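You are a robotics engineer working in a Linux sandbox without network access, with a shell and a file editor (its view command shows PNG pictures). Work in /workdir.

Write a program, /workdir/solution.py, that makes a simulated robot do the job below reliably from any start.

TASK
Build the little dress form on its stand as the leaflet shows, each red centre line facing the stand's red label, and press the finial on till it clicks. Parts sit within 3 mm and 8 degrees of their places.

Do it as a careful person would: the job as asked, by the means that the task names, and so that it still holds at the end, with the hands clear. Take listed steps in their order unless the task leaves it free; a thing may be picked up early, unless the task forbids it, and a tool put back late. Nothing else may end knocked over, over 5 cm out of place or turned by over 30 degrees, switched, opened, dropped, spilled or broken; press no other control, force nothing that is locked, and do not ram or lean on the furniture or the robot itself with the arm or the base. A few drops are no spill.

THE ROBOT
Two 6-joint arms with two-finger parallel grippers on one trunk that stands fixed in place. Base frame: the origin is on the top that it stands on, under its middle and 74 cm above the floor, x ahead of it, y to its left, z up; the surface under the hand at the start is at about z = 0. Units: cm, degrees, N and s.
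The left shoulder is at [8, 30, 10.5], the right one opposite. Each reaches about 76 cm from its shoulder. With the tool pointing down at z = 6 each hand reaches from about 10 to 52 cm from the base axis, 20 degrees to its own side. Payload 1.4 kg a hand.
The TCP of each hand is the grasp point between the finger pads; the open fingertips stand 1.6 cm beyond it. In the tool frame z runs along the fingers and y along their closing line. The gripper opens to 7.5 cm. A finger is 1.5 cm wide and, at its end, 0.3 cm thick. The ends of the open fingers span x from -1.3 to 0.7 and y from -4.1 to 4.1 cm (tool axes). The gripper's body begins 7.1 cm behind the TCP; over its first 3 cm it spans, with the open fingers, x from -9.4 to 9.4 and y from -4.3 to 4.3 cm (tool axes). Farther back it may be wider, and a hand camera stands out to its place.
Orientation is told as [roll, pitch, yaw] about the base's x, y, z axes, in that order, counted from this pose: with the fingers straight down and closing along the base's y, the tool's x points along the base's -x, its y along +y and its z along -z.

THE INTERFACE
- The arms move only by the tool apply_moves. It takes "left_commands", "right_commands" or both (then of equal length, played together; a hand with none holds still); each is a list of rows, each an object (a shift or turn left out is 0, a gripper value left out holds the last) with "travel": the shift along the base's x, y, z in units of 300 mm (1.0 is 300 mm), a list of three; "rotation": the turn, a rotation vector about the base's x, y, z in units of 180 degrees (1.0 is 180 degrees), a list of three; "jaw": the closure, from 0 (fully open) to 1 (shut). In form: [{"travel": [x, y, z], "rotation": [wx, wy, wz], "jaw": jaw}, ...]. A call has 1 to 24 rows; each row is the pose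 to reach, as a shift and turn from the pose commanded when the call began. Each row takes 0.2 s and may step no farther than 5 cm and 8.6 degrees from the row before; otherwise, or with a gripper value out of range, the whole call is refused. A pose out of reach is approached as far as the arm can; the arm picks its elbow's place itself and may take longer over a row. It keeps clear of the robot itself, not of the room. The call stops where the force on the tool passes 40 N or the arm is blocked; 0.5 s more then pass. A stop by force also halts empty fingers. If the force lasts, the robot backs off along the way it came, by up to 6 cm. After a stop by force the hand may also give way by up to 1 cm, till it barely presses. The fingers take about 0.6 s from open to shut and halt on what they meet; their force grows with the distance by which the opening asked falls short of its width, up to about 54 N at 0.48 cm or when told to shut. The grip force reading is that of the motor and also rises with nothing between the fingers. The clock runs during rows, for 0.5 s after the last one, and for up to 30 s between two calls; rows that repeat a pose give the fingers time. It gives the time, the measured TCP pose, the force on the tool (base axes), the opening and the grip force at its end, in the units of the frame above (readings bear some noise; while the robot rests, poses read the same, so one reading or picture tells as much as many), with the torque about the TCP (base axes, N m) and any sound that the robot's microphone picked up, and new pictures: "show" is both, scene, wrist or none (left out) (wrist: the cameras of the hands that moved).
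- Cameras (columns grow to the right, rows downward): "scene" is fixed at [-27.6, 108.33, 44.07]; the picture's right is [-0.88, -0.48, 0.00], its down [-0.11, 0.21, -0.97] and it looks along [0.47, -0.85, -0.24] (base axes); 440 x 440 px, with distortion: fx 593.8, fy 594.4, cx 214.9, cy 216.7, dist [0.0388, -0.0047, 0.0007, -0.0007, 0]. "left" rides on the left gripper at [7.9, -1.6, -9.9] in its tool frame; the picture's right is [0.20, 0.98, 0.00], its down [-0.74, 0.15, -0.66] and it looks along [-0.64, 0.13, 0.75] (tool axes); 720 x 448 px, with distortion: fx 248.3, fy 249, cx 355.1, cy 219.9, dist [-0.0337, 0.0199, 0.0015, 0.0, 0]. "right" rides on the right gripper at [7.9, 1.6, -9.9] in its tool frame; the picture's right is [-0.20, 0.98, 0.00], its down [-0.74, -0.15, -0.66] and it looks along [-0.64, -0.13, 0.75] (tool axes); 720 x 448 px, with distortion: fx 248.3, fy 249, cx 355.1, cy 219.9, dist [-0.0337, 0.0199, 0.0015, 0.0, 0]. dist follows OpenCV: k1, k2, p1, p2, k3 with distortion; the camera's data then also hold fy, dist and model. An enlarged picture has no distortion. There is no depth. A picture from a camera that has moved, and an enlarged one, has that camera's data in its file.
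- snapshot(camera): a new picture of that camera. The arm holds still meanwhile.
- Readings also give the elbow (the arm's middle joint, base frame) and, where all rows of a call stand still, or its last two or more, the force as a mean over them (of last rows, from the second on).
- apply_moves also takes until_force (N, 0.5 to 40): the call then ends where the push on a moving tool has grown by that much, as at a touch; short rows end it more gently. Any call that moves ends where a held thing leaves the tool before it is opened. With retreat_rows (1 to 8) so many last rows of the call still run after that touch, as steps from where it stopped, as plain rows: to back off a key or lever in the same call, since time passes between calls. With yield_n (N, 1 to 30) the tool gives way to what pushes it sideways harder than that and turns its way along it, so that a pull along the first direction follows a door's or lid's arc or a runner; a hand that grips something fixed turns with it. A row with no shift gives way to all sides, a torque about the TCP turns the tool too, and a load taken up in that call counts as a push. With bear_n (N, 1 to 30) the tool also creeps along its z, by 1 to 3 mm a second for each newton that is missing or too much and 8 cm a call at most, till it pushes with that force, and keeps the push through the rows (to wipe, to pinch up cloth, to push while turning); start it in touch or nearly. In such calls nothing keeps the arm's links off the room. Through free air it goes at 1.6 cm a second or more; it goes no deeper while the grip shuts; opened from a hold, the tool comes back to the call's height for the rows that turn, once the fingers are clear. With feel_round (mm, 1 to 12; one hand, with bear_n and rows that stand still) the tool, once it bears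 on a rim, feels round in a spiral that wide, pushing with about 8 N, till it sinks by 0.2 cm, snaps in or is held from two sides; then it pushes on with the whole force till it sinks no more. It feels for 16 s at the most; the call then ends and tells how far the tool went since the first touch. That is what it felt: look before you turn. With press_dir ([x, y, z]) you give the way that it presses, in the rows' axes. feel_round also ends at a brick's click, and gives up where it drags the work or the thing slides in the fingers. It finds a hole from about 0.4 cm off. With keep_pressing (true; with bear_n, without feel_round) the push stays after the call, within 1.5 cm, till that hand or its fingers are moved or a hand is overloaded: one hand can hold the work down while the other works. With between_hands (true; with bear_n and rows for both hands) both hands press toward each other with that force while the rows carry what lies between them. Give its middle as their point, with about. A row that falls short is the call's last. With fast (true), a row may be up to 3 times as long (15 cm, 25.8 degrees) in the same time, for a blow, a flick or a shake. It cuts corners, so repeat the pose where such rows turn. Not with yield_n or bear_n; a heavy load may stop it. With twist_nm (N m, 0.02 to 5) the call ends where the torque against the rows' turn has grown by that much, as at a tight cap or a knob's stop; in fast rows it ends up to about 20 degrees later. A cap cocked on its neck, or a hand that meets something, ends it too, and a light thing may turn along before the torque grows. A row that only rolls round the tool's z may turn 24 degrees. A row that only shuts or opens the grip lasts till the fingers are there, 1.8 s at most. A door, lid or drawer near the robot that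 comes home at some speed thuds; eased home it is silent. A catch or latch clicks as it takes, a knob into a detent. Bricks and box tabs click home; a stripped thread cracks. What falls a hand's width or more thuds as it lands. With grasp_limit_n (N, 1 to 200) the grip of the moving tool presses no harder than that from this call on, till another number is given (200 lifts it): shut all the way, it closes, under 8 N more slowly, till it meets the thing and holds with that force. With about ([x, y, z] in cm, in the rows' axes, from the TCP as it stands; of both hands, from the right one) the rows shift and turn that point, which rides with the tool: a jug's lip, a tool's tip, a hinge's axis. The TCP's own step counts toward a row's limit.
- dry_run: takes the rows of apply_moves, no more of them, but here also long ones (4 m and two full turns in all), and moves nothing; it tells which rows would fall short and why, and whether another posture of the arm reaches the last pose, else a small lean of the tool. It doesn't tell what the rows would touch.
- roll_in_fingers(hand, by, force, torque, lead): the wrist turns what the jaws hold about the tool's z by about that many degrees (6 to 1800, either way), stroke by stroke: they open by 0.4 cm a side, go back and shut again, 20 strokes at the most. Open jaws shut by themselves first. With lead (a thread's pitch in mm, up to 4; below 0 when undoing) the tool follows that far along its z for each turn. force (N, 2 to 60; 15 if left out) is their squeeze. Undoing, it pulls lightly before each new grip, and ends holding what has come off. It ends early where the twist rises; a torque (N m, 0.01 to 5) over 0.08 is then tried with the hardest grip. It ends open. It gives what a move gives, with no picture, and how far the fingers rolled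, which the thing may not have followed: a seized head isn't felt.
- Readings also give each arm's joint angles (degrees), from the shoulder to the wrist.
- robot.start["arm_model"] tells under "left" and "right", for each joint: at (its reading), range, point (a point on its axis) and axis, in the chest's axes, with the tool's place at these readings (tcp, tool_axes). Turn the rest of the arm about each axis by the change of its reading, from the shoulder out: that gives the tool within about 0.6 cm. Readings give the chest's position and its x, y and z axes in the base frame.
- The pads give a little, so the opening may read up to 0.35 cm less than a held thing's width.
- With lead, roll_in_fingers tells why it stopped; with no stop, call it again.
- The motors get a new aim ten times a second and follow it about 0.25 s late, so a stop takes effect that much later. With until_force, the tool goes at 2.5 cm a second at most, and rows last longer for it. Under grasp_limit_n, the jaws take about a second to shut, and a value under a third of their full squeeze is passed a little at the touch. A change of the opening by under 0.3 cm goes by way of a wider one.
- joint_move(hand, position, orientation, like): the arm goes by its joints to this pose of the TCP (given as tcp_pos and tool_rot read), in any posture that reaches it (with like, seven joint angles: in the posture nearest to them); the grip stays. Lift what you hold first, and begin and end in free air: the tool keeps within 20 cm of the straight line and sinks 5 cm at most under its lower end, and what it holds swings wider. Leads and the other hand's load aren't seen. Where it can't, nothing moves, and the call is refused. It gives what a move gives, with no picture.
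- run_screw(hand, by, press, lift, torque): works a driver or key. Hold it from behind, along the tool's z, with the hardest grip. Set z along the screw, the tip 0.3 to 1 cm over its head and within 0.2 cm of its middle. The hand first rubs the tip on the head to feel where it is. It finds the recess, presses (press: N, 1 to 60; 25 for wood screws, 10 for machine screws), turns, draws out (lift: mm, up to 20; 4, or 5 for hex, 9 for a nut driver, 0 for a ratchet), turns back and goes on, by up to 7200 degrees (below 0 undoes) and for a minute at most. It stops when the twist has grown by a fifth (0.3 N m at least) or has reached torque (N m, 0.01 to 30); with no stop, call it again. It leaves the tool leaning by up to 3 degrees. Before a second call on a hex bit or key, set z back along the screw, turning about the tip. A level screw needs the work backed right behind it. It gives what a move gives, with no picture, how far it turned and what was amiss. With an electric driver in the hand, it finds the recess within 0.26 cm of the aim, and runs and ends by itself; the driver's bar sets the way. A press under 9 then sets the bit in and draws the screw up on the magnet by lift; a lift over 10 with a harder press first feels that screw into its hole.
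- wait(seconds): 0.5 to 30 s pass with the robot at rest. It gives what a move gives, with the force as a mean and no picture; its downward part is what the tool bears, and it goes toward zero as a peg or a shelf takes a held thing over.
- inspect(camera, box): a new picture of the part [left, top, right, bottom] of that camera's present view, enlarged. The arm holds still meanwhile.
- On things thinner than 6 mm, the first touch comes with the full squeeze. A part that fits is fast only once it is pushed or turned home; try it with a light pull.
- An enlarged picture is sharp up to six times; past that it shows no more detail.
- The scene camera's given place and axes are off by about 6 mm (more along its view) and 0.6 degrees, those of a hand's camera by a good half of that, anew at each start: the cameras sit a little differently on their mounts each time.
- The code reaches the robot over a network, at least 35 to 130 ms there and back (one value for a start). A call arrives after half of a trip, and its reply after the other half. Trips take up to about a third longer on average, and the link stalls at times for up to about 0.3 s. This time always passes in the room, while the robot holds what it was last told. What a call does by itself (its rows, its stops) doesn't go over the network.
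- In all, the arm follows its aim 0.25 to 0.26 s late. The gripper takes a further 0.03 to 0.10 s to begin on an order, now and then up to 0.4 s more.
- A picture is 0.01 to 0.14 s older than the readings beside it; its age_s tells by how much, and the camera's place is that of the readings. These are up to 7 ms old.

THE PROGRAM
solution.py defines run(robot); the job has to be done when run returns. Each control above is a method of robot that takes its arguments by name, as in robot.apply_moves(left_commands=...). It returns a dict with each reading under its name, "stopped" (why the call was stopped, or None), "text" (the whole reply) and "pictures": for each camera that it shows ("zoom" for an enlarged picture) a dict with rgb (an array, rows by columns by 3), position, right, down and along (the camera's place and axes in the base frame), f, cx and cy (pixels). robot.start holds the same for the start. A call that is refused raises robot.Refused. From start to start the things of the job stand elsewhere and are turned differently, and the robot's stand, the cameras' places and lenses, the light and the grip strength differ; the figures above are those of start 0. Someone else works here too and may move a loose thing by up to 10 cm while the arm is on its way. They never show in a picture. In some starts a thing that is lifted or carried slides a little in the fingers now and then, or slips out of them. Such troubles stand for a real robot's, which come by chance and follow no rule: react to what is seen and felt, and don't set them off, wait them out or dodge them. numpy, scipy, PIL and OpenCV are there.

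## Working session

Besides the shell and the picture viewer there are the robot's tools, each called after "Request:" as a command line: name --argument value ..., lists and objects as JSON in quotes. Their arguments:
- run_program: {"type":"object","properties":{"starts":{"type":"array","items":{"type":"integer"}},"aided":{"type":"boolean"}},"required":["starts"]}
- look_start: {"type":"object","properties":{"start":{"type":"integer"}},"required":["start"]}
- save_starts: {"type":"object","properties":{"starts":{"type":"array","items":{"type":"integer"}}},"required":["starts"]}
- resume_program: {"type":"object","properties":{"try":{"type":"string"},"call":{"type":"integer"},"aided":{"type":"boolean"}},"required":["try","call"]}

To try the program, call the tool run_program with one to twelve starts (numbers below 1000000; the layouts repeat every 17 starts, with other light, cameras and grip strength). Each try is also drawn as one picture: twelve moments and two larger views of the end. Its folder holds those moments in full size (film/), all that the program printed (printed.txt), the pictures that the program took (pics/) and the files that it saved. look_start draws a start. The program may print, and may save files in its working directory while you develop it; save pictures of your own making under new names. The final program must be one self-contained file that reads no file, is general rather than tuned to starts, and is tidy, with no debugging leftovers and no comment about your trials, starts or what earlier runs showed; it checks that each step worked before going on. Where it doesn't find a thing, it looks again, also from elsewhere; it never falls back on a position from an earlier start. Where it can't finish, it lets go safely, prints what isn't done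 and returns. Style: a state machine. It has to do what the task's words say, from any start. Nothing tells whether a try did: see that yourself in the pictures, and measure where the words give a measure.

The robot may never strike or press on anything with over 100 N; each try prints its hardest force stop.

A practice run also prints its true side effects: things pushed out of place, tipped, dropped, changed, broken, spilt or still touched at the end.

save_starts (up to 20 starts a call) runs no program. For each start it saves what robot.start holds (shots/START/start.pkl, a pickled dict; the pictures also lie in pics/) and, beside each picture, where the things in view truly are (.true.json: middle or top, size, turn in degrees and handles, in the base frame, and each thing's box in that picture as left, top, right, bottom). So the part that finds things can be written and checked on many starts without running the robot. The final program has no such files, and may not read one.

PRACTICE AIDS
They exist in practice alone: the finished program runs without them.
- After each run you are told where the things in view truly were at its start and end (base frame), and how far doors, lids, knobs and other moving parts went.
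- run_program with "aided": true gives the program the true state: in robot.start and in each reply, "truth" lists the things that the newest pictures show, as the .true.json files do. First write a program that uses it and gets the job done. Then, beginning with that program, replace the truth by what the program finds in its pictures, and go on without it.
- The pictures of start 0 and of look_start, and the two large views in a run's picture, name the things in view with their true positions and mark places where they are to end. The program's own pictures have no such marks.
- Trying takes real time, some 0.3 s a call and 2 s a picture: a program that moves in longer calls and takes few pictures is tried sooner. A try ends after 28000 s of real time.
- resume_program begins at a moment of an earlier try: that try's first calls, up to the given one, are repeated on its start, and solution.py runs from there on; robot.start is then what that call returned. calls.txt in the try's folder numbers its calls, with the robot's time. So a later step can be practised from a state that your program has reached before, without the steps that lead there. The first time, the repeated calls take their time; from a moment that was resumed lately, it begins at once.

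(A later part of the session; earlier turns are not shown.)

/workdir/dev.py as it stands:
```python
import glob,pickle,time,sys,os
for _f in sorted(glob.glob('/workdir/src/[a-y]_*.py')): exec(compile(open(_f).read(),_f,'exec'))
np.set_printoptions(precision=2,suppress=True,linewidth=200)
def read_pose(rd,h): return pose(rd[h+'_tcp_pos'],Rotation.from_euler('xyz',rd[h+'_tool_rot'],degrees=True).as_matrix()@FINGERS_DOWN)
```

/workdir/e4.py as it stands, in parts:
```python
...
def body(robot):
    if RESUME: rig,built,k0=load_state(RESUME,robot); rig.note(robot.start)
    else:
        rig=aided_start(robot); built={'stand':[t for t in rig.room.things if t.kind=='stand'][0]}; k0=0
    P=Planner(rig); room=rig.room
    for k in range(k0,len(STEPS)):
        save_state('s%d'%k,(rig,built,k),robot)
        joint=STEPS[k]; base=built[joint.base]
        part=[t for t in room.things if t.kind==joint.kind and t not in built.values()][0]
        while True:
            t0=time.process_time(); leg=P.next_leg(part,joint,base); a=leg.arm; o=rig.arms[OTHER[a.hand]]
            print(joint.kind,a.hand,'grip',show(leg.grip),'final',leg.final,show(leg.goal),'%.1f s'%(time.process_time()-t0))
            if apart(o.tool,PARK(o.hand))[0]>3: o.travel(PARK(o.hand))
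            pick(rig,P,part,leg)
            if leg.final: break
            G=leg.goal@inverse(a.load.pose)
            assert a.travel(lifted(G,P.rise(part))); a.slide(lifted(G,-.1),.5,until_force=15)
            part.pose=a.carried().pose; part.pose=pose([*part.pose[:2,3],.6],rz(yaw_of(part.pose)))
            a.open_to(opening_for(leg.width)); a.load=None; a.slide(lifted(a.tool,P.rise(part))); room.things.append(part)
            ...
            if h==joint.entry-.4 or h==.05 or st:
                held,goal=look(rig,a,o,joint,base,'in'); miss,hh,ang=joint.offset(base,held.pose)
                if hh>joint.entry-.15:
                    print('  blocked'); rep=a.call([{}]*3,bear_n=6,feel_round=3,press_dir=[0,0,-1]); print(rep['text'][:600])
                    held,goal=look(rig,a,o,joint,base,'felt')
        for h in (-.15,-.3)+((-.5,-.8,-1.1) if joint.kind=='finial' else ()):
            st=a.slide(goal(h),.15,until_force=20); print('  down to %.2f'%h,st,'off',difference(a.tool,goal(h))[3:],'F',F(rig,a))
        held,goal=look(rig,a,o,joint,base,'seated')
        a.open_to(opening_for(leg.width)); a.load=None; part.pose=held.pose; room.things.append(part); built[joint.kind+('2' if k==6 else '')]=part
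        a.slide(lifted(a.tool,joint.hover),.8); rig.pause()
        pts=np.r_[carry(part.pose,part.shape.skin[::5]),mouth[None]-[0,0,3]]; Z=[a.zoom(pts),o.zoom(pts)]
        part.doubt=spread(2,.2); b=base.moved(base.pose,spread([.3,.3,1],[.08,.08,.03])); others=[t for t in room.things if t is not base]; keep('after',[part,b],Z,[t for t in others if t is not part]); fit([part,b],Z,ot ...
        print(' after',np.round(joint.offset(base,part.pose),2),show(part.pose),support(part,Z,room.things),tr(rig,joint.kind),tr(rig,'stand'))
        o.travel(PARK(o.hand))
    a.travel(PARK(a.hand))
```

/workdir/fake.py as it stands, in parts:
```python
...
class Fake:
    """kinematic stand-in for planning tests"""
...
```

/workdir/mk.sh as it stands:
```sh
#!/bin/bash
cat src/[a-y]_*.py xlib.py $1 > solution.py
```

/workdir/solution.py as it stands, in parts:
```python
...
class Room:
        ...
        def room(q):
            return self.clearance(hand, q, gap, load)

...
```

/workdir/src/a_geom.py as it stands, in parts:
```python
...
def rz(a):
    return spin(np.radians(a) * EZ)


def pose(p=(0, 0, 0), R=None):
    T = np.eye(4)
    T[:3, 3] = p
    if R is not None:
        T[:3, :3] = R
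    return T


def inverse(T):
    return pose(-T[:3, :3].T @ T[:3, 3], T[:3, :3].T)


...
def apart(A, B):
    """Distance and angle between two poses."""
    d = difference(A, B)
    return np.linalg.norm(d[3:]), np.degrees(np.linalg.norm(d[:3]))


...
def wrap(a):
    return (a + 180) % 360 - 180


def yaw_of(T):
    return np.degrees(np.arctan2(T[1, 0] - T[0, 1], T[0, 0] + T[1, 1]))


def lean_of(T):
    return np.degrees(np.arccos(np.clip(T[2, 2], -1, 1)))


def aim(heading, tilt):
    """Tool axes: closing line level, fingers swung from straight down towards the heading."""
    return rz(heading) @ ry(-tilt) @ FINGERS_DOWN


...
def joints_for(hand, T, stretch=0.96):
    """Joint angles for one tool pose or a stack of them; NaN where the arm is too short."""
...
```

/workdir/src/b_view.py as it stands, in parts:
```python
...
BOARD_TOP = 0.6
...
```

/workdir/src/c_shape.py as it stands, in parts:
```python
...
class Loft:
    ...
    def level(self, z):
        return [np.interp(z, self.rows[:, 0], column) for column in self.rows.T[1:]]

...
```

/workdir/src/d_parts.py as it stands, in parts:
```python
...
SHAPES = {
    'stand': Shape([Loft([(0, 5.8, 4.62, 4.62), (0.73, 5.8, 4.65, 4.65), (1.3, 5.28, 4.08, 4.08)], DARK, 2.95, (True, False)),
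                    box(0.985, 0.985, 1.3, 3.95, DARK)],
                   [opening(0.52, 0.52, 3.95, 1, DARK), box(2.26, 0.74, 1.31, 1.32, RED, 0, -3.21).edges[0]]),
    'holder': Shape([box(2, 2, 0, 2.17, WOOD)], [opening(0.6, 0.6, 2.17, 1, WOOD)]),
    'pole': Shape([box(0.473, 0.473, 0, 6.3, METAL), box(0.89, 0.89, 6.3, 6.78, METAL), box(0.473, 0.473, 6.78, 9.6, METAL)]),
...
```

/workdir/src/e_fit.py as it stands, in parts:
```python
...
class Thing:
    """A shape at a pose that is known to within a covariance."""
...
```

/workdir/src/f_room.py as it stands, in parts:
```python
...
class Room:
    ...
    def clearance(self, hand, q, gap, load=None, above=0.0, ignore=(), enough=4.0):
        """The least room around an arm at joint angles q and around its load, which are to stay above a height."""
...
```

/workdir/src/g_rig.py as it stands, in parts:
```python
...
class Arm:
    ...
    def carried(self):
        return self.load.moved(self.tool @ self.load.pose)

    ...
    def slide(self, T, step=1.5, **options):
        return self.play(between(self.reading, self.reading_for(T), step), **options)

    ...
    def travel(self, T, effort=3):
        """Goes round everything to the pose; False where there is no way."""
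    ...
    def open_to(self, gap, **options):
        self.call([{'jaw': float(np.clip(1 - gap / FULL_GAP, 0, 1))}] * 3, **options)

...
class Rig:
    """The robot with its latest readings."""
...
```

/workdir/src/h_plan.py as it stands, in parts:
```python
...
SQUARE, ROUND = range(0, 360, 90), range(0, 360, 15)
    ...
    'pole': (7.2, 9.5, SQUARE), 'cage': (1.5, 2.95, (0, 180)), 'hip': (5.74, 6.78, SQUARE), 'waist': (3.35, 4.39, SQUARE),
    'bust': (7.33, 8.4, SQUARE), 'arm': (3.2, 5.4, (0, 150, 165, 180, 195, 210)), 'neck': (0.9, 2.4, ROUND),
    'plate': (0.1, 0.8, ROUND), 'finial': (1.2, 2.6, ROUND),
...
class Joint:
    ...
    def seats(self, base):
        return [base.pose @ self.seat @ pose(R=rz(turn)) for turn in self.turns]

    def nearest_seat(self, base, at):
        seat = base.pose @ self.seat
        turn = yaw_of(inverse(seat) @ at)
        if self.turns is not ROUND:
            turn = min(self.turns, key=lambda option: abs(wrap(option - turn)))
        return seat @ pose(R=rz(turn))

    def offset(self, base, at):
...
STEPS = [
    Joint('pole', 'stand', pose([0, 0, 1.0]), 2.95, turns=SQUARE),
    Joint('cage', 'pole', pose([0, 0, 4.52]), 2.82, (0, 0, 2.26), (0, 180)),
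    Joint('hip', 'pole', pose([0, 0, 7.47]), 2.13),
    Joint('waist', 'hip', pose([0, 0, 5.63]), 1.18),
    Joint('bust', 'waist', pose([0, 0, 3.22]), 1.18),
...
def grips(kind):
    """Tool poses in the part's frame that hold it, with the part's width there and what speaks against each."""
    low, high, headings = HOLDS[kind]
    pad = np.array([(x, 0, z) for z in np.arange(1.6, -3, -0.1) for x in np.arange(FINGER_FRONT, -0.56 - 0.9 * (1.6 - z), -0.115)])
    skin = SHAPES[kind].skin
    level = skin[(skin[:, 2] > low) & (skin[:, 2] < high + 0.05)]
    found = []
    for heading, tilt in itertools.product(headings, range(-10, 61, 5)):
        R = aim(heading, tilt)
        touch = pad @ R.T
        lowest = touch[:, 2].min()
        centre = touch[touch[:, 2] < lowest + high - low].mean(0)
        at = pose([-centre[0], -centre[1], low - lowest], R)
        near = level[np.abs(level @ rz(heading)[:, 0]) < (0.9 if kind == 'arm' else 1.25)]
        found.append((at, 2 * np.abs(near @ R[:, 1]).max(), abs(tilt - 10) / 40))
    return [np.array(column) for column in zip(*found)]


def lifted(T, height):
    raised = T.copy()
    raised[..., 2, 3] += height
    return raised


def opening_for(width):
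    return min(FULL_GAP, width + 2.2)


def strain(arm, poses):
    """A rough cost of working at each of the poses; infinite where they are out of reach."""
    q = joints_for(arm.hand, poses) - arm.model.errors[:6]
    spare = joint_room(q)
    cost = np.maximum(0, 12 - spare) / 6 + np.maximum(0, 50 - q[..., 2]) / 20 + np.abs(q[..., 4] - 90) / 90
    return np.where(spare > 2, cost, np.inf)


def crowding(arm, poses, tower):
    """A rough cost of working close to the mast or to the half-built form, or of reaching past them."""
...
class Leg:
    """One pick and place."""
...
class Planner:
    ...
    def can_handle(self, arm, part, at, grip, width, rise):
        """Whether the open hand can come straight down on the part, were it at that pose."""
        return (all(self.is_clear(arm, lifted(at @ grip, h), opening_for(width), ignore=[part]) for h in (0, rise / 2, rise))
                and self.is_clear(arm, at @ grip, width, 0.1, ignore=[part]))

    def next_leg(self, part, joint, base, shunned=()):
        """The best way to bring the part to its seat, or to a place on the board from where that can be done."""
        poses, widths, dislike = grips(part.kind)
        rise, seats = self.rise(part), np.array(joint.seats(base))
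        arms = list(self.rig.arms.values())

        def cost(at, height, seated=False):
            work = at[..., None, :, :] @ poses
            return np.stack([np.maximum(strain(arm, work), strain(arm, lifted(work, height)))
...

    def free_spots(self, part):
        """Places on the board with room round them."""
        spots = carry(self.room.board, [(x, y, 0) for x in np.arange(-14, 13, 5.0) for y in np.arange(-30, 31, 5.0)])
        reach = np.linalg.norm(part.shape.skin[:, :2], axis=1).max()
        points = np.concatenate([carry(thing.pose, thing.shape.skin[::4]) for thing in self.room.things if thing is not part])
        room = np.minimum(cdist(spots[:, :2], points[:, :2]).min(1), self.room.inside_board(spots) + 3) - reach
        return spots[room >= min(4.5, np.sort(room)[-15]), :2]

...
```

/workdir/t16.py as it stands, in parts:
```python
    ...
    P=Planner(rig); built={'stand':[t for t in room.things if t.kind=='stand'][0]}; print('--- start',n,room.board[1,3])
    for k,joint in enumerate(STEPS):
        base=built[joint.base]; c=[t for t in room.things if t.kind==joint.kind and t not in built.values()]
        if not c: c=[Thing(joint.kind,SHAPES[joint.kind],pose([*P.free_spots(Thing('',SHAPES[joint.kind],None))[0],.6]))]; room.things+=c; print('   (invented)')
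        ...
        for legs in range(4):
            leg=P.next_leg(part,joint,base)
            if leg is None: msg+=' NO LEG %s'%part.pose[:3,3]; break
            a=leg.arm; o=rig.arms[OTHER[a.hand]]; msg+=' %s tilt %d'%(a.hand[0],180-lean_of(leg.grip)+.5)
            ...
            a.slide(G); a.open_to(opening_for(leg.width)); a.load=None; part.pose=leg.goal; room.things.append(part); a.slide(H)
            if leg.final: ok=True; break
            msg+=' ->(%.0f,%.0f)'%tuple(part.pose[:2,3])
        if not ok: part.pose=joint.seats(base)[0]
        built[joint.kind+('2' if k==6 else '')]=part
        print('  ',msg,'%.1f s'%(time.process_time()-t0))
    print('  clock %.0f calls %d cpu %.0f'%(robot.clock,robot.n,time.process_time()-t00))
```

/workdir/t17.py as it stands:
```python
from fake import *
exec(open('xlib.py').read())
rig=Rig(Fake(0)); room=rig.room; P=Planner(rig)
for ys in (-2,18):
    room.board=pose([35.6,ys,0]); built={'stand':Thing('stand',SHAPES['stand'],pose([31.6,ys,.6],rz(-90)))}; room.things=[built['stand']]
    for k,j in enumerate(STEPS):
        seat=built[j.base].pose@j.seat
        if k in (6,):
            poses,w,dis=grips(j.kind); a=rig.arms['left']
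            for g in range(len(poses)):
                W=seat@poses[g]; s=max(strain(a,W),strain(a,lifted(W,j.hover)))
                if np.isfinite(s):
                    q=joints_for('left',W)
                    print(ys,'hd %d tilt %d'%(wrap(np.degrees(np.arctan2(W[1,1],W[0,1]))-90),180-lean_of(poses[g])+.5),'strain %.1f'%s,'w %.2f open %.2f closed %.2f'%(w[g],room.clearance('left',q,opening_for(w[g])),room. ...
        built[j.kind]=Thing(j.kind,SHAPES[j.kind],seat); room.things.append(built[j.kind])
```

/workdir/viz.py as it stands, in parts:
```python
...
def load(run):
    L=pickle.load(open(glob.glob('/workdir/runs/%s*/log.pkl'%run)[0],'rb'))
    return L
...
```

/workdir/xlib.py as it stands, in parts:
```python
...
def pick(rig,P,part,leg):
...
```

```bash
cd /workdir && python3 - <<'E'
s=open('src/h_plan.py').read()
s=s.replace("(0, 150, 165, 180, 195, 210)","(0, 155, 167, 180, 193, 205)")
a=s.index("    for heading, tilt in itertools.product(headings"); b=s.index("    return [np.array(column) for column in zip(*found)]")
s=s[:a]+'''    for heading, tilt in itertools.product(headings, range(-10, 61, 5)):
        touch = pad @ aim(0, tilt).T
        lowest = touch[:, 2].min()
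        ahead = touch[touch[:, 2] < lowest + high - low, 0]
        middle = max(ahead.mean(), ahead.max() - 0.6) if kind == 'arm' else ahead.mean()
        at = pose(rz(heading) @ [-middle, 0, low - lowest], aim(heading, tilt))
        near = level[np.abs(level @ rz(heading)[:, 0]) < 1.25]
        found.append((at, 2 * np.abs(near @ at[:3, 1]).max(), abs(tilt - 10) / 40 + (kind == 'arm') * abs(wrap(2 * heading)) / 80))
'''+s[b:]
s=s.replace("level = skin[(skin[:, 2] > low) & (skin[:, 2] < high + 0.05)]","level = skin[(skin[:, 2] > low) & (skin[:, 2] < high + 0.05) & ((skin[:, 0] > -1.2) | (kind != 'arm'))]")
open('src/h_plan.py','w').write(s)
E
python3 t17.py | tail -14; python3 t16.py 3 0 > /tmp/a.txt & python3 t16.py 1 2 > /tmp/b.txt; wait; cat /tmp/a.txt /tmp/b.txt
```

```text
-2 hd -77 tilt 55 strain 0.4 w 2.62 open 1.21 closed 0.57 table 1.56
-2 hd -77 tilt 60 strain 0.4 w 2.62 open 1.20 closed 0.59 table 0.37
-2 hd -65 tilt 25 strain 1.2 w 2.45 open 0.77 closed 0.06 table 3.55
-2 hd -65 tilt 30 strain 0.1 w 2.45 open 0.76 closed 0.08 table 3.55
-2 hd -65 tilt 35 strain 0.2 w 2.45 open 0.80 closed 0.13 table 3.55
-2 hd -65 tilt 40 strain 0.2 w 2.45 open 0.82 closed 0.20 table 3.55
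-2 hd -65 tilt 45 strain 0.2 w 2.45 open 0.82 closed 0.25 table 3.55
-2 hd -65 tilt 50 strain 0.2 w 2.45 open 0.81 closed 0.30 table 2.76
-2 hd -65 tilt 55 strain 0.3 w 2.45 open 0.81 closed 0.34 table 1.56
-2 hd -65 tilt 60 strain 0.3 w 2.45 open 0.82 closed 0.36 table 0.37
18 hd -65 tilt 45 strain 1.9 w 2.45 open 0.82 closed 0.25 table 3.55
18 hd -65 tilt 50 strain 1.8 w 2.45 open 0.81 closed 0.30 table 2.76
18 hd -65 tilt 55 strain 1.7 w 2.45 open 0.81 closed 0.34 table 1.56
18 hd -65 tilt 60 strain 1.7 w 2.45 open 0.82 closed 0.36 table 0.37
--- start 3 8.0
   pole    l tilt 15 view#0 d 31 el 28 cross 93 ownel 59 0.8 s
   cage    l tilt 10 ->(22,18) l tilt 5 view#0 d 31 el 10 cross 107 ownel 57 3.1 s
   hip     r tilt 35 view#2 d 26 el 11 cross 95 ownel 45 14.4 s
   waist   l tilt 30 view#0 d 26 el 14 cross 80 ownel 42 1.2 s
   bust    l tilt 50 view#0 d 26 el 11 cross 80 ownel 39 1.6 s
   arm     r tilt 10 ->(27,-17) r tilt 35 view#0 d 26 el 12 cross 115 ownel 21 1.9 s
   arm     l tilt 10 NO WAY TO PLACE [ 15.31   6.93 102.61  67.8   80.36 105.53] [  39.94  -27.91  130.9    74.39   99.65 -105.28] [1.53 1.16 5.35 3.04] 16.1 s
   neck    l tilt 10 ->(32,23) l tilt 40 view#0 d 26 el 11 cross 92 ownel 27 7.9 s
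   plate   r tilt 10 ->(22,-7) l tilt 45 view#0 d 26 el 9 cross 92 ownel 20 5.8 s
   finial  r tilt 50 view#0 d 22 el -5 cross 107 ownel 20 2.0 s
  clock 329 calls 158 cpu 55
--- start 0 -2.0
   pole    l tilt 20 view#1 d 31 el 28 cross 108 ownel 57 2.1 s
   cage    r tilt 20 view#0 d 26 el 9 cross 79 ownel 46 0.9 s
   hip     r tilt 30 view#0 d 26 el 11 cross 110 ownel 48 2.1 s
   waist   l tilt 35 view#0 d 26 el 13 cross 91 ownel 39 7.6 s
   bust    l tilt 10 ->(27,18) r tilt 55 view#0 d 22 el 11 cross 80 ownel 36 5.3 s
   arm     r tilt 30 ->(37,-17) r tilt 35 view#0 d 26 el 12 cross 89 ownel 21 3.8 s
   arm     l tilt 5 ->(22,13) r tilt 15 ->(37,-17) r tilt 10 ->(37,-17) r tilt 10 ->(37,-17) 19.9 s
   neck    r tilt 5 ->(37,-17) r tilt 40 view#0 d 22 el -4 cross 92 ownel 27 2.8 s
   plate   l tilt 45 view#0 d 26 el 9 cross 92 ownel 20 2.7 s
   finial  r tilt 45 view#0 d 22 el -5 cross 77 ownel 24 2.3 s
  clock 366 calls 181 cpu 50
--- start 1 18.0
   pole    l tilt 10 view#1 d 31 el 28 cross 93 ownel 62 0.7 s
   cage    l tilt 10 view#0 d 26 el 9 cross 80 ownel 68 1.9 s
   hip     l tilt 50 view#0 d 22 el 10 cross 96 ownel 35 1.4 s
   waist   l tilt 30 view#0 d 26 el 13 cross 92 ownel 43 0.9 s
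   bust    l tilt 55 view#0 d 26 el 11 cross 92 ownel 36 2.1 s
   arm     r tilt 5 ->(32,-2) r tilt 45 view#0 d 26 el 11 cross 97 ownel 13 2.6 s
   arm     l tilt 45 view#0 d 22 el 12 cross 119 ownel 12 1.3 s
   neck    l tilt 10 ->(27,38) l tilt 45 view#0 d 26 el 12 cross 80 ownel 23 11.6 s
   plate   l tilt 45 view#0 d 26 el 9 cross 93 ownel 20 1.9 s
   finial  l tilt 45 view#0 d 26 el 10 cross 92 ownel 24 1.4 s
  clock 327 calls 154 cpu 26
--- start 2 8.0
   pole    l tilt 15 view#0 d 31 el 28 cross 93 ownel 60 0.6 s
   cage    l tilt 15 view#1 d 31 el 10 cross 108 ownel 50 7.1 s
   hip     r tilt 35 view#2 d 26 el 11 cross 95 ownel 45 37.2 s
   waist   l tilt 30 view#0 d 26 el 13 cross 91 ownel 43 1.1 s
   bust    l tilt 10 ->(32,28) l tilt 50 view#0 d 26 el 11 cross 80 ownel 39 1.7 s
   arm     r tilt 40 view#0 d 26 el 12 cross 127 ownel 17 2.4 s
   arm     l tilt 20 ->(22,23) l tilt 35 view#0 d 26 el 12 cross 119 ownel 21 5.2 s
   neck    l tilt 40 view#0 d 26 el 11 cross 92 ownel 28 2.9 s
   plate   l tilt 45 view#0 d 26 el 9 cross 92 ownel 20 1.6 s
   finial  l tilt 45 view#0 d 22 el -5 cross 107 ownel 25 6.1 s
  clock 307 calls 140 cpu 66
```

```bash
cd /workdir && python3 - <<'E'
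s=open('src/h_plan.py').read()
a=s.index("    def next_leg("); b=s.index("    def free_spots")
s=s[:a]+'''    def next_leg(self, part, joint, seats, detour, shunned=()):
        """The best way to a seat, or at the extra cost of a detour, to a place on the board that leads there."""
        poses, widths, dislike = grips(part.kind)
        rise, arms = self.rise(part), list(self.rig.arms.values())
        yaws = [0] if joint.turns is ROUND else range(0, 360, 20)
        stops = np.array([pose([*spot, BOARD_TOP], rz(yaw)) for spot in self.free_spots(part) for yaw in yaws])
        places = np.array([part.pose, *seats, *stops])
        first_stop = 1 + len(seats)
        costs = np.zeros((len(places), 2, len(poses)), 'f4')
        for i, at in enumerate(places):
            work, seated = at @ poses, 0 < i < first_stop
            for a, arm in enumerate(arms):
                effort = np.maximum(strain(arm, work), strain(arm, lifted(work, joint.hover if seated else rise)))
                costs[i, a] = 2 * effort if seated else effort + crowding(arm, work, seats[0][:3, 3]) + dislike / 2
        for arm, grip in shunned:
            costs[0, arms.index(arm), [apart(grip, other)[1] < 12 for other in poses]] += 6

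        @functools.cache
        def works(i, a, g):
            return self.can_handle(arms[a], part, places[i], poses[g], widths[g], joint.hover if 0 < i < first_stop else rise)

        def best(table):
            return np.unravel_index(table.argmin(), table.shape)

        for _ in range(1500):
            placing, resting = costs[1:first_stop].min(0), costs[first_stop:]
            staged = (resting + costs[0]).min((1, 2)) + (resting + placing).min((1, 2))
            direct = (costs[0] + placing).min()
            if min(direct, staged.min()) == np.inf:
                break
            stop = 0 if direct <= staged.min() + detour else first_stop + staged.argmin()
            last = best(costs[stop] + placing)
            visits = [(1 + costs[(slice(1, first_stop), *last)].argmin(), *last), (stop, *last)]
            if stop:
                visits += [(i, *best(costs[0] + costs[stop])) for i in (stop, 0)]
            blocked = next((visit for visit in visits if not works(*visit)), None)
            if blocked is None:
                goal, a, g = visits[-2]
                return Leg(arms[a], poses[g], widths[g], places[goal], not stop)
            costs[blocked] = np.inf
        return None

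'''+s[b:]
open('src/h_plan.py','w').write(s)
s=open('t16.py').read()
s=s.replace("    for k,joint in enumerate(STEPS):\n        base=built[joint.base]; c=[t for t in room.things if t.kind==joint.kind and t not in built.values()]",
"""    ideal={'stand':built['stand'].pose}; todo=[]; free=list(room.things)
    for k,joint in enumerate(STEPS):
        seat=ideal[joint.base]@joint.seat; ideal[joint.kind]=seat
        c=sorted([t for t in free if t.kind==joint.kind],key=lambda t:np.linalg.norm(t.pose[:2,3]-seat[:2,3]-[0,(seat[1,3]-ideal['stand'][1,3])*9]))
        if c: free.remove(c[0])
        todo.append((k,joint,c[:1],None))
    todo=[(k,j,c,ideal[j.base]@j.seat) for k,j,c,_ in todo if k>=4 and c and np.linalg.norm(c[0].pose[:2,3]-ideal['stand'][:2,3])<14.5]+todo
    for k,joint,c,early in todo:
        base=built.get(joint.base)""")
s=s.replace("leg=P.next_leg(part,joint,base)","leg=P.next_leg(part,joint,joint.seats(base) if early is None else [early@pose(R=rz(t)) for t in joint.turns],-99 if early is not None else 4 if legs==0 else 99)")
s=s.replace("            msg+=' ->(%.0f,%.0f)'%tuple(part.pose[:2,3])\n","            msg+=' ->(%.0f,%.0f)'%tuple(part.pose[:2,3])\n            if early is not None: break\n        if early is not None: print('   early',msg,'%.1f s'%(time.process_time()-t0)); continue\n")
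open('t16.py','w').write(s)
s=open('e4.py').read()
s=s.replace("leg=P.next_leg(part,joint,base)","leg=P.next_leg(part,joint,joint.seats(base),detour); detour=99").replace("        while True:\n","        detour=4\n        while True:\n")
s=s.replace("    for k in range(k0,len(STEPS)):\n","""    if k0==0:
        part=[t for t in room.things if t.kind=='arm'][1]; seat=built['stand'].pose@pose([-6.37,0,16.7],rz(180))
        leg=P.next_leg(part,STEPS[6],[seat],-99); a=leg.arm; pick(rig,P,part,leg); G=leg.goal@inverse(a.load.pose)
        assert a.travel(lifted(G,P.rise(part))); a.slide(lifted(G,-.1),.5,until_force=15)
        part.pose=a.carried().pose; part.pose=pose([*part.pose[:2,3],.6],rz(yaw_of(part.pose)))
        a.open_to(opening_for(leg.width)); a.load=None; a.slide(lifted(a.tool,P.rise(part))); room.things.append(part)
    for k in range(k0,len(STEPS)):
""")
open('e4.py','w').write(s)
E
python3 t16.py 3 0 4 6 > /tmp/a.txt & python3 t16.py 1 2 7 8 > /tmp/b.txt; wait; cat /tmp/a.txt /tmp/b.txt
```

```text
--- start 3 8.0
   early arm     l tilt 10 ->(22,28) 0.5 s
   early plate   r tilt 10 ->(22,-22) 0.5 s
   pole    l tilt 15 view#0 d 31 el 28 cross 93 ownel 59 1.0 s
   cage    l tilt 10 ->(27,38) l tilt 15 view#0 d 30 el 25 cross 93 ownel 49 5.0 s
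   hip     r tilt 40 view#0 d 22 el 10 cross 110 ownel 41 9.0 s
   waist   l tilt 30 view#0 d 26 el 14 cross 80 ownel 42 1.3 s
   bust    l tilt 50 view#0 d 26 el 11 cross 80 ownel 39 1.5 s
   arm     r tilt 5 ->(22,-12) r tilt 35 view#0 d 26 el 12 cross 104 ownel 21 2.4 s
   arm     l tilt 5 ->(37,38) l tilt 35 view#0 d 26 el 12 cross 119 ownel 21 2.8 s
   neck    l tilt 10 ->(32,23) l tilt 40 view#0 d 26 el 11 cross 92 ownel 27 8.0 s
   plate   l tilt 45 view#0 d 26 el 9 cross 92 ownel 20 1.8 s
   finial  r tilt 50 view#0 d 22 el -5 cross 107 ownel 20 2.4 s
  clock 391 calls 185 cpu 36
--- start 0 -2.0
   pole    l tilt 20 view#1 d 31 el 28 cross 108 ownel 57 2.4 s
   cage    r tilt 20 view#0 d 26 el 9 cross 79 ownel 46 1.2 s
   hip     r tilt 30 view#0 d 26 el 11 cross 110 ownel 48 2.2 s
   waist   r tilt 10 ->(22,-27) l tilt 40 view#0 d 26 el 13 cross 122 ownel 35 7.1 s
   bust    l tilt 10 ->(32,23) l tilt 50 view#0 d 22 el 11 cross 125 ownel 39 3.0 s
   arm     r tilt 30 ->(47,-27) r tilt 35 view#0 d 26 el 12 cross 89 ownel 21 4.6 s
   arm     NO LEG [34.13 37.1   0.  ] 0.6 s
   neck    r tilt 10 ->(42,-27) r tilt 40 view#0 d 22 el -4 cross 92 ownel 27 4.7 s
   plate   l tilt 45 view#0 d 26 el 9 cross 92 ownel 20 3.2 s
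   finial  r tilt 45 view#0 d 22 el -5 cross 77 ownel 24 2.3 s
  clock 316 calls 147 cpu 31
--- start 4 8.0
   pole    l tilt 15 view#0 d 31 el 28 cross 93 ownel 59 1.0 s
   cage    l tilt 15 view#1 d 31 el 10 cross 108 ownel 50 7.3 s
   hip     r tilt 10 ->(37,-17) r tilt 35 view#2 d 26 el 11 cross 95 ownel 45 34.7 s
   waist   r tilt 15 ->(42,-17) r tilt 40 view#0 d 26 el 13 cross 107 ownel 35 7.4 s
   bust    l tilt 15 ->(37,33) l tilt 60 view#0 d 22 el 11 cross 95 ownel 33 4.0 s
   arm     r tilt 50 view#0 d 22 el 12 cross 123 ownel 8 2.5 s
   arm     l tilt 35 view#0 d 26 el 12 cross 119 ownel 21 2.2 s
   neck    r tilt 45 view#0 d 26 el 11 cross 92 ownel 23 3.8 s
   plate   l tilt 45 view#0 d 26 el 9 cross 92 ownel 20 2.3 s
   finial  r tilt 50 view#0 d 22 el -5 cross 107 ownel 20 2.7 s
  clock 326 calls 152 cpu 68
--- start 6 8.0
   early arm     l tilt 15 ->(22,18) 0.6 s
   early neck    l tilt 20 ->(22,-12) 0.9 s
   pole    l tilt 15 view#0 d 31 el 28 cross 93 ownel 59 0.9 s
   cage    l tilt 15 view#1 d 31 el 10 cross 108 ownel 49 7.6 s
   hip     r tilt 35 view#2 d 26 el 11 cross 95 ownel 45 17.9 s
   waist   l tilt 30 view#0 d 26 el 14 cross 80 ownel 43 1.1 s
   bust    l tilt 50 view#0 d 26 el 11 cross 80 ownel 39 1.3 s
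   arm     r tilt 35 view#0 d 26 el 12 cross 114 ownel 21 4.0 s
   arm     l tilt 35 view#0 d 26 el 12 cross 119 ownel 21 1.7 s
   neck    l tilt 40 view#0 d 26 el 11 cross 92 ownel 27 3.9 s
   plate   r tilt 15 ->(27,-17) l tilt 45 view#0 d 26 el 9 cross 92 ownel 20 5.3 s
   finial  l tilt 45 view#0 d 26 el 10 cross 92 ownel 24 1.7 s
  clock 329 calls 148 cpu 47
--- start 1 18.0
   early bust    l tilt 60 ->(27,-2) 0.6 s
   early neck    l tilt 10 ->(47,48) 1.0 s
   pole    l tilt 10 view#1 d 31 el 28 cross 93 ownel 62 1.1 s
   cage    l tilt 10 view#0 d 26 el 9 cross 80 ownel 68 2.1 s
   hip     l tilt 50 view#0 d 22 el 10 cross 96 ownel 35 1.6 s
   waist   l tilt 30 view#0 d 26 el 13 cross 92 ownel 43 1.1 s
   bust    l tilt 45 view#0 d 26 el 11 cross 92 ownel 42 1.4 s
   arm     r tilt 5 ->(37,-7) r tilt 45 view#0 d 26 el 12 cross 104 ownel 13 2.6 s
   arm     l tilt 45 view#0 d 22 el 12 cross 119 ownel 12 1.7 s
   neck    l tilt 40 view#0 d 26 el 11 cross 92 ownel 27 2.7 s
   plate   l tilt 45 view#0 d 26 el 9 cross 93 ownel 20 1.9 s
   finial  l tilt 45 view#0 d 26 el 10 cross 92 ownel 24 1.5 s
  clock 343 calls 164 cpu 19
--- start 2 8.0
   early finial  l tilt 0 ->(32,33) 0.4 s
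   pole    l tilt 15 view#0 d 31 el 28 cross 93 ownel 60 1.0 s
   cage    l tilt 20 view#1 d 30 el 25 cross 94 ownel 46 13.5 s
   hip     r tilt 35 view#2 d 26 el 11 cross 95 ownel 45 44.7 s
   waist   l tilt 30 view#0 d 26 el 13 cross 91 ownel 43 1.3 s
   bust    l tilt 15 ->(32,23) l tilt 50 view#0 d 26 el 11 cross 80 ownel 39 2.4 s
   arm     r tilt 50 view#0 d 22 el 12 cross 123 ownel 8 2.3 s
   arm     l tilt 20 ->(42,38) l tilt 35 view#0 d 26 el 12 cross 119 ownel 21 3.0 s
   neck    l tilt 40 view#0 d 26 el 11 cross 92 ownel 28 3.5 s
   plate   l tilt 45 view#0 d 26 el 9 cross 92 ownel 20 1.6 s
   finial  l tilt 45 view#0 d 26 el 11 cross 95 ownel 25 3.6 s
  clock 329 calls 151 cpu 77
--- start 7 3.0
   early neck    l tilt 15 ->(42,33) 0.9 s
   early finial  r tilt 10 ->(22,-27) 0.5 s
   pole    l tilt 15 view#0 d 31 el 28 cross 108 ownel 59 2.1 s
   cage    l tilt 5 ->(32,33) l tilt 20 view#0 d 26 el 10 cross 78 ownel 46 2.3 s
   hip     r tilt 40 view#0 d 26 el 11 cross 80 ownel 42 1.2 s
   waist   r tilt 55 view#0 d 22 el 14 cross 110 ownel 23 2.0 s
   bust    l tilt 50 view#0 d 22 el 11 cross 125 ownel 39 1.3 s
   arm     NO LEG [22.3  24.56  0.6 ] 1.2 s
   (invented)
   arm     NO LEG [ 21.6 -17.    0.6] 0.5 s
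   neck    l tilt 40 view#0 d 26 el 12 cross 95 ownel 28 3.2 s
   plate   r tilt 45 view#0 d 26 el 10 cross 81 ownel 20 2.9 s
   finial  l tilt 45 view#0 d 22 el -5 cross 107 ownel 24 2.9 s
  clock 279 calls 131 cpu 21
--- start 8 3.0
   early neck    l tilt 20 ->(47,33) 0.9 s
   pole    l tilt 15 view#0 d 31 el 28 cross 108 ownel 59 3.0 s
   cage    l tilt 20 view#0 d 26 el 10 cross 79 ownel 46 1.4 s
   hip     r tilt 15 ->(32,-27) r tilt 30 view#1 d 26 el 11 cross 109 ownel 48 3.0 s
   waist   l tilt 0 ->(27,33) l tilt 35 view#2 d 26 el 14 cross 110 ownel 39 25.1 s
   bust    r tilt 60 view#0 d 22 el 11 cross 80 ownel 33 1.4 s
   arm     r tilt 50 ->(47,-2) r tilt 35 view#0 d 26 el 12 cross 85 ownel 21 6.0 s
   arm     NO LEG [35.26 36.4   0.6 ] 0.5 s
   neck    l tilt 40 view#0 d 26 el 12 cross 95 ownel 27 3.1 s
   plate   r tilt 45 view#0 d 26 el 10 cross 80 ownel 20 3.9 s
   finial  r tilt 50 view#0 d 26 el 11 cross 80 ownel 20 1.5 s
  clock 334 calls 154 cpu 50
```

```bash
cd /workdir && cat > t17.py <<'E'
from fake import *
exec(open('xlib.py').read())
rig=Rig(Fake(0)); room=rig.room; P=Planner(rig)
for ys in (-2,3):
    room.board=pose([35.6,ys,0]); built={'stand':Thing('stand',SHAPES['stand'],pose([31.6,ys,.6],rz(-90)))}; room.things=[built['stand']]
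    for k,j in enumerate(STEPS):
        seat=built[j.base].pose@j.seat
        if k in (6,):
            poses,w,dis=grips(j.kind); a=rig.arms['left']
            for g in range(len(poses)):
                W=seat@poses[g]; s=max(strain(a,W),strain(a,lifted(W,j.hover)))
                if np.isfinite(s) and g%3==0:
                    print(ys,'hd %d tilt %d'%(wrap(np.degrees(np.arctan2(W[1,1],W[0,1]))-90),180-lean_of(poses[g])+.5),'strain %.1f'%s,[round(room.clearance('left',joints_for('left',lifted(W,h)),opening_for(w[g])),2) for h in (0,1.5,3)],joints_for('left',W))
        built[j.kind]=Thing(j.kind,SHAPES[j.kind],seat); room.things.append(built[j.kind])
E
python3 t17.py
```

```text
-2 hd -103 tilt 50 strain 1.4 [np.float64(1.21), np.float64(1.2), np.float64(1.29)] [ 28.37   6.94  82.06  73.47  42.38 -66.85]
-2 hd -90 tilt 35 strain 1.1 [np.float64(1.59), np.float64(1.62), np.float64(1.62)] [ 36.39   6.82  77.44  73.18  62.5  -48.02]
-2 hd -90 tilt 50 strain 0.5 [np.float64(1.64), np.float64(1.54), np.float64(1.62)] [ 30.12  -1.91  93.01  58.02  48.5  -47.93]
-2 hd -77 tilt 35 strain 0.2 [np.float64(1.18), np.float64(1.2), np.float64(1.29)] [ 38.34   2.46  83.02  65.85  69.   -33.24]
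-2 hd -77 tilt 50 strain 0.4 [np.float64(1.21), np.float64(1.18), np.float64(1.29)] [ 33.14  -8.59 100.78  47.13  57.94 -31.7 ]
-2 hd -65 tilt 35 strain 0.2 [np.float64(0.8), np.float64(0.81), np.float64(1.05)] [ 40.61  -0.29  86.45  61.31  76.3  -20.37]
-2 hd -65 tilt 50 strain 0.2 [np.float64(0.81), np.float64(0.81), np.float64(1.02)] [ 37.01 -12.81 105.38  40.96  68.93 -18.86]
3 hd -90 tilt 35 strain 1.8 [np.float64(1.59), np.float64(1.62), np.float64(1.62)] [ 28.45   2.09  82.12  77.34  59.71 -56.52]
3 hd -90 tilt 50 strain 0.5 [np.float64(1.64), np.float64(1.54), np.float64(1.62)] [ 21.05  -4.39  94.27  66.94  44.36 -59.08]
3 hd -77 tilt 35 strain 0.4 [np.float64(1.18), np.float64(1.2), np.float64(1.29)] [ 30.25  -2.76  87.79  69.34  65.31 -41.05]
3 hd -77 tilt 50 strain 0.4 [np.float64(1.21), np.float64(1.18), np.float64(1.29)] [ 23.61 -12.29 102.77  54.12  52.06 -40.86]
3 hd -65 tilt 35 strain 0.2 [np.float64(0.8), np.float64(0.81), np.float64(1.05)] [ 32.53  -6.11  91.59  63.95  72.06 -27.53]
3 hd -65 tilt 50 strain 0.3 [np.float64(0.81), np.float64(0.81), np.float64(1.02)] [ 27.3  -17.72 108.23  46.17  62.07 -26.42]
```

```bash
cd /workdir && sed 's/            if leg is None: msg/            if leg is None:\n                poses,w,dis=grips(part.kind)\n                for a in rig.arms.values():\n                  for g in range(0,len(poses),2):\n                    W=joint.seats(base)[0]@poses[g]\n                    if np.isfinite(strain(a,W)): print(a.hand,g,a.can_reach(W),[round(room.clearance(a.hand,joints_for(a.hand,lifted(W,h)),opening_for(w[g]),ignore=[part]),2) for h in (0,1.5,3)],P.can_handle(a,part,joint.seats(base)[0],poses[g],w[g],3))\n                print([(t.kind,t.pose[:3,3]) for t in room.things]); sys.exit()\n            if leg is None: msg/'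 t16.py > t18.py; python3 t18.py 0 | tail -32
```

```text
--- start 0 -2.0
   pole    l tilt 20 view#1 d 31 el 28 cross 108 ownel 57 2.6 s
   cage    r tilt 20 view#0 d 26 el 9 cross 79 ownel 46 1.0 s
   hip     r tilt 30 view#0 d 26 el 11 cross 110 ownel 48 2.4 s
   waist   r tilt 10 ->(22,-27) l tilt 40 view#0 d 26 el 13 cross 122 ownel 35 7.2 s
   bust    l tilt 10 ->(32,23) l tilt 50 view#0 d 22 el 11 cross 125 ownel 39 2.9 s
   arm     r tilt 30 ->(47,-27) r tilt 35 view#0 d 26 el 12 cross 89 ownel 21 4.8 s
left 10 True [np.float64(-3.53), np.float64(-3.56), np.float64(-3.38)] False
left 12 True [np.float64(-5.31), np.float64(-5.5), np.float64(-5.2)] False
left 14 True [np.float64(-4.67), np.float64(-5.69), np.float64(-6.37)] False
right 8 True [np.float64(0.51), np.float64(1.12), np.float64(1.63)] False
right 10 True [np.float64(-0.26), np.float64(0.16), np.float64(1.31)] False
right 12 True [np.float64(-1.05), np.float64(-0.85), np.float64(-0.18)] False
right 14 True [np.float64(-1.24), np.float64(-0.49), np.float64(-0.97)] False
[('holder', array([45.6, 11. ,  0.6])), ('neck', array([ 37.6, -31.8,   0.6])), ('arm', array([34.13, 37.1 ,  0.  ])), ('plate', array([ 19.7, -15.8,   0.6])), ('finial', array([ 49. , -34.2,   0.6])), ('stand', array([31.6, -2. ,  0.6])), ('pole', array([31.6, -2. ,  1.6])), ('cage', array([31.6 , -2.  ,  6.12])), ('hip', array([31.6 , -2.  ,  9.07])), ('waist', array([31.6, -2. , 14.7])), ('bust', array([31.6 , -2.  , 17.92])), ('arm', array([25.23, -2.  , 17.29]))]
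```

```bash
cd /workdir && python3 - <<'E'
s=open('src/h_plan.py').read()
s=s.replace('''    def nearest_seat(self, base, at):
        seat = base.pose @ self.seat
        turn = yaw_of(inverse(seat) @ at)
        if self.turns is not ROUND:
            turn = min(self.turns, key=lambda option: abs(wrap(option - turn)))
        return seat @ pose(R=rz(turn))
''','''    def nearest_turn(self, base, at):
        turn = yaw_of(inverse(base.pose @ self.seat) @ at)
        return turn if self.turns is ROUND else min(self.turns, key=lambda option: abs(wrap(option - turn)))

    def nearest_seat(self, base, at):
        return base.pose @ self.seat @ pose(R=rz(self.nearest_turn(base, at)))

    def facing_front(self, base, at):
        """The same pose of a symmetric part, told with its front towards the front of the form."""
        return at @ pose(R=rz(-self.nearest_turn(base, at)))
''')
open('src/h_plan.py','w').write(s)
s=open('t16.py').read()
s=s.replace("if leg.final: ok=True; break","if leg.final: ok=True; part.pose=joint.facing_front(base,part.pose); break")
open('t16.py','w').write(s)
s=open('e4.py').read()
s=s.replace("part.pose=held.pose; room.things.append(part)","part.pose=joint.facing_front(base,held.pose); room.things.append(part)")
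open('e4.py','w').write(s)
E
python3 t16.py 3 0 4 6 > /tmp/a.txt & python3 t16.py 1 2 7 8 > /tmp/b.txt; wait; cat /tmp/a.txt /tmp/b.txt | grep -v "view#0.* [0-9]\.[0-9] s"; ./mk.sh e4.py; (python3 t16.py 9 11 12 13 14 15 16 5 10 > /tmp/c.txt 2>&1 &)
```

```text
--- start 3 8.0
   early arm     l tilt 10 ->(22,28) 0.5 s
   early plate   r tilt 10 ->(22,-22) 0.5 s
  clock 391 calls 185 cpu 37
--- start 0 -2.0
   pole    l tilt 20 view#1 d 31 el 28 cross 108 ownel 57 2.5 s
   cage    l tilt 20 view#1 d 31 el 9 cross 106 ownel 46 14.4 s
  clock 277 calls 127 cpu 39
--- start 4 8.0
   cage    l tilt 15 view#1 d 31 el 10 cross 108 ownel 50 7.4 s
   hip     r tilt 10 ->(37,-17) r tilt 35 view#2 d 26 el 11 cross 95 ownel 45 35.0 s
  clock 326 calls 152 cpu 68
--- start 6 8.0
   early arm     l tilt 15 ->(22,18) 0.6 s
   early neck    l tilt 20 ->(22,-12) 0.7 s
   cage    l tilt 15 view#1 d 31 el 10 cross 108 ownel 49 7.2 s
   hip     r tilt 35 view#2 d 26 el 11 cross 95 ownel 45 17.4 s
  clock 329 calls 148 cpu 47
--- start 1 18.0
   early bust    l tilt 60 ->(27,-2) 0.6 s
   early neck    l tilt 10 ->(47,48) 1.0 s
   pole    l tilt 10 view#1 d 31 el 28 cross 93 ownel 62 0.9 s
  clock 343 calls 164 cpu 19
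--- start 2 8.0
   early finial  l tilt 0 ->(32,33) 0.5 s
   cage    l tilt 20 view#1 d 30 el 25 cross 94 ownel 46 13.7 s
   hip     r tilt 35 view#2 d 26 el 11 cross 95 ownel 45 45.2 s
  clock 329 calls 151 cpu 78
--- start 7 3.0
   early neck    l tilt 15 ->(42,33) 1.0 s
   early finial  r tilt 10 ->(22,-27) 0.5 s
   cage    l tilt 5 ->(32,33) l tilt 20 view#1 d 31 el 9 cross 105 ownel 46 15.3 s
   hip     r tilt 30 view#1 d 26 el 11 cross 110 ownel 48 2.4 s
   waist   r tilt 35 NO WAY TO PICK [ 47.61  20.68  63.06  73.16  70.3  -38.32] [ 96.02  29.66  78.13  53.47 120.11  55.93] [ 2.15  2.15 -1.93 -0.92] 2.5 s
   arm     r tilt 55 view#0 d 22 el 12 cross 104 ownel 4 10.6 s
   (invented)
  clock 335 calls 154 cpu 51
--- start 8 3.0
   early neck    l tilt 20 ->(47,33) 0.9 s
   cage    r tilt 20 view#1 d 30 el 25 cross 108 ownel 46 13.6 s
   waist   l tilt 10 ->(27,33) l tilt 35 view#1 d 26 el 14 cross 125 ownel 39 13.4 s
  clock 312 calls 147 cpu 49
```

Request:
resume_program --try "011_start3" --call 22 --aided true

```text
start 3: the program crashed; ended at 506 s after 372 calls; force stops 0; side effects: form arm0 is still touched; picture: runs/012_start3/film.png
truly, at the start (base frame, cm): square form pole middle [45.6, 21.0, 5.4], turned -90.0 degrees; skirt cage middle [18.7, 39.1, 2.1], turned 54.0 degrees; hip section middle [49.1, -18.9, 4.0], turned 121.0 degrees; waist section middle [32.0, 26.5, 2.8], turned -129.0 degrees; bust section middle [40.6, 35.7, 4.8], turned -89.0 degrees; neck section middle [48.8, 11.7, 2.5], turned 19.0 degrees; form arm middle [27.0, -29.8, 3.6], turned 24.0 degrees; form arm middle [35.4, 17.4, 4.2], turned -65.0 degrees; neck plate middle [41.1, -2.2, 1.0], turned -103.0 degrees; wooden finial middle [39.0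, -8.3, 2.1], turned 45.0 degrees; blue project board middle [35.6, 8.0, 1.4], turned -90.0 degrees; small form stand middle [31.6, 8.0, 2.6], turned -90.0 degrees; dress form leaflet middle [65.4, 8.0, 13.3], turned -90.0 degrees
truly, at the end (base frame, cm): square form pole middle [31.6, 8.0, 6.8], turned -180.0 degrees; skirt cage middle [31.6, 8.0, 8.1], turned -91.0 degrees; hip section middle [49.4, -12.5, 4.0], turned 123.0 degrees; waist section middle [32.0, 8.2, 12.5], turned -90.0 degrees; bust section middle [40.4, 10.2, 3.5], turned -87.0 degrees; neck section middle [48.8, 11.7, 2.5], turned 19.0 degrees; form arm middle [21.5, -11.6, 9.8], turned -40.0 degrees; form arm middle [22.1, 27.7, 4.2], turned 60.0 degrees; neck plate middle [41.1, -2.2, 1.0], turned -103.0 degrees; wooden finial middle [39.0, -8.3, 2.1], turned 45.0 degrees; small form stand middle [31.6, 8.0, 2.6], turned -90.0 degrees; blue project board middle [35.6, 8.0, 1.4], turned -90.0 degrees
2/1144 0.13/522 F [-0.7  0.1 -0.8]
  down to 1.08 None off [ 0.02 -0.14 -0.09] F [ 1.  -0.6 -0.2]
  down to 0.78 None off [-0.05  0.02 -0.09] F [ 0.5 -0.7 -0.5]
  look in miss [-0.15  0.17  0.56] ang [-0.37 -0.1   1.63] | load [-0.04  0.01  0.02] [ 0.    0.01 -0.  ] base [ 0.31  0.29 -1.49] [ 0.04 -0.1   0.02] sup 0.84/1150 0.09/508 F [-0.2  0.2  0.3]
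  down to 0.39 None off [0.06 0.14 0.1 ] F [-0.6  0.2 -1.3]
  down to 0.05 None off [-0.03  0.    0.08] F [ 0.6 -2.2  2.7]
  look in miss [-0.01  0.01 -0.  ] ang [ 0.04  0.24 -0.01] | load [-0.05  0.1  -0.  ] [0.01 0.   0.  ] base [0.   0.   0.06] [-0.01  0.01  0.02] sup 0.84/1144 0.31/499 F [ 1.  -0.4  0.1]
  down to -0.15 None off [ 0.02 -0.02  0.05] F [ 0.7 -0.4  1.1]
  down to -0.30 None off [ 0.02  0.04 -0.14] F [ 1.4 -2.4  1.3]
  look seated miss [ 0.07 -0.07 -0.3 ] ang [ 0.17 -0.5  -0.5 ] | load [ 0.   -0.02  0.07] [-0.  0. -0.] base [-0.   -0.07  0.24] [-0.03  0.04 -0.02] sup 0.85/1115 0.11/391 F [-0.4 -1.2  0.9]
 after [0.39 0.07 6.98] [32.88  8.62 18.64] yaw -87.4 lean 4.5 (np.float64(0.1103167394012521), 1125) [([40.4, 10.2, 3.5], -87.0, 90, [0.3, 6.6])] [([31.6, 8.0, 2.6], -90.0, 0, [0.6, 4.6])]
== state s5 call 363 clock 457.6 real 566 cpu 49
arm right grip [-1.4   0.    4.88] yaw 0.0 lean 170.0 final False [ 21.6 -12.    0.6] yaw -40.0 lean 0.0 0.5 s
 pre arm [ 27.31 -29.59  -0.01] yaw 23.9 lean 0.0 (np.float64(0.7243300472646556), 248) [([27.0, -29.8, 3.6], 24.0, 0, [0.0, 7.2]), ([22.1, 27.7, 4.2], 60.0, 0, [0.6, 7.8])]
 at [0.05 0.02 0.02] [-0.2, 0.4, 1.0]
 gap 2.48 2.676965740483946 50.0 [-0.4, 0.5, -0.1]
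 lifted gap 2.48 [-0.3, 0.3, -1.4]
arm right grip [ 0.83 -0.39  4.85] yaw 155.0 lean 145.0 final True [33.21  2.31 17.64] yaw -87.4 lean 4.5 0.5 s
 pre arm [ 21.65 -11.85   0.6 ] yaw -38.3 lean 0.0 (np.float64(0.9264499025924062), 181) [([21.4, -11.7, 4.2], -40.0, 0, [0.6, 7.8]), ([22.1, 27.7, 4.2], 60.0, 0, [0.6, 7.8])]
 at [-0.05  0.02 -0.07] [-0.7, -0.7, -1.1]
 gap 2.43 2.446592245662635 49.7 [0.3, 0.4, 0.3]
 lifted gap 2.43 [0.1, -1.2, -1.7]
Traceback (most recent call last):
  File "solution.py", line 1529, in run
    try: body(Counter(robot))
         ~~~~^^^^^^^^^^^^^^^^
  File "solution.py", line 1574, in body
    assert a.travel(H)
           ~~~~~~~~^^^
AssertionError
```

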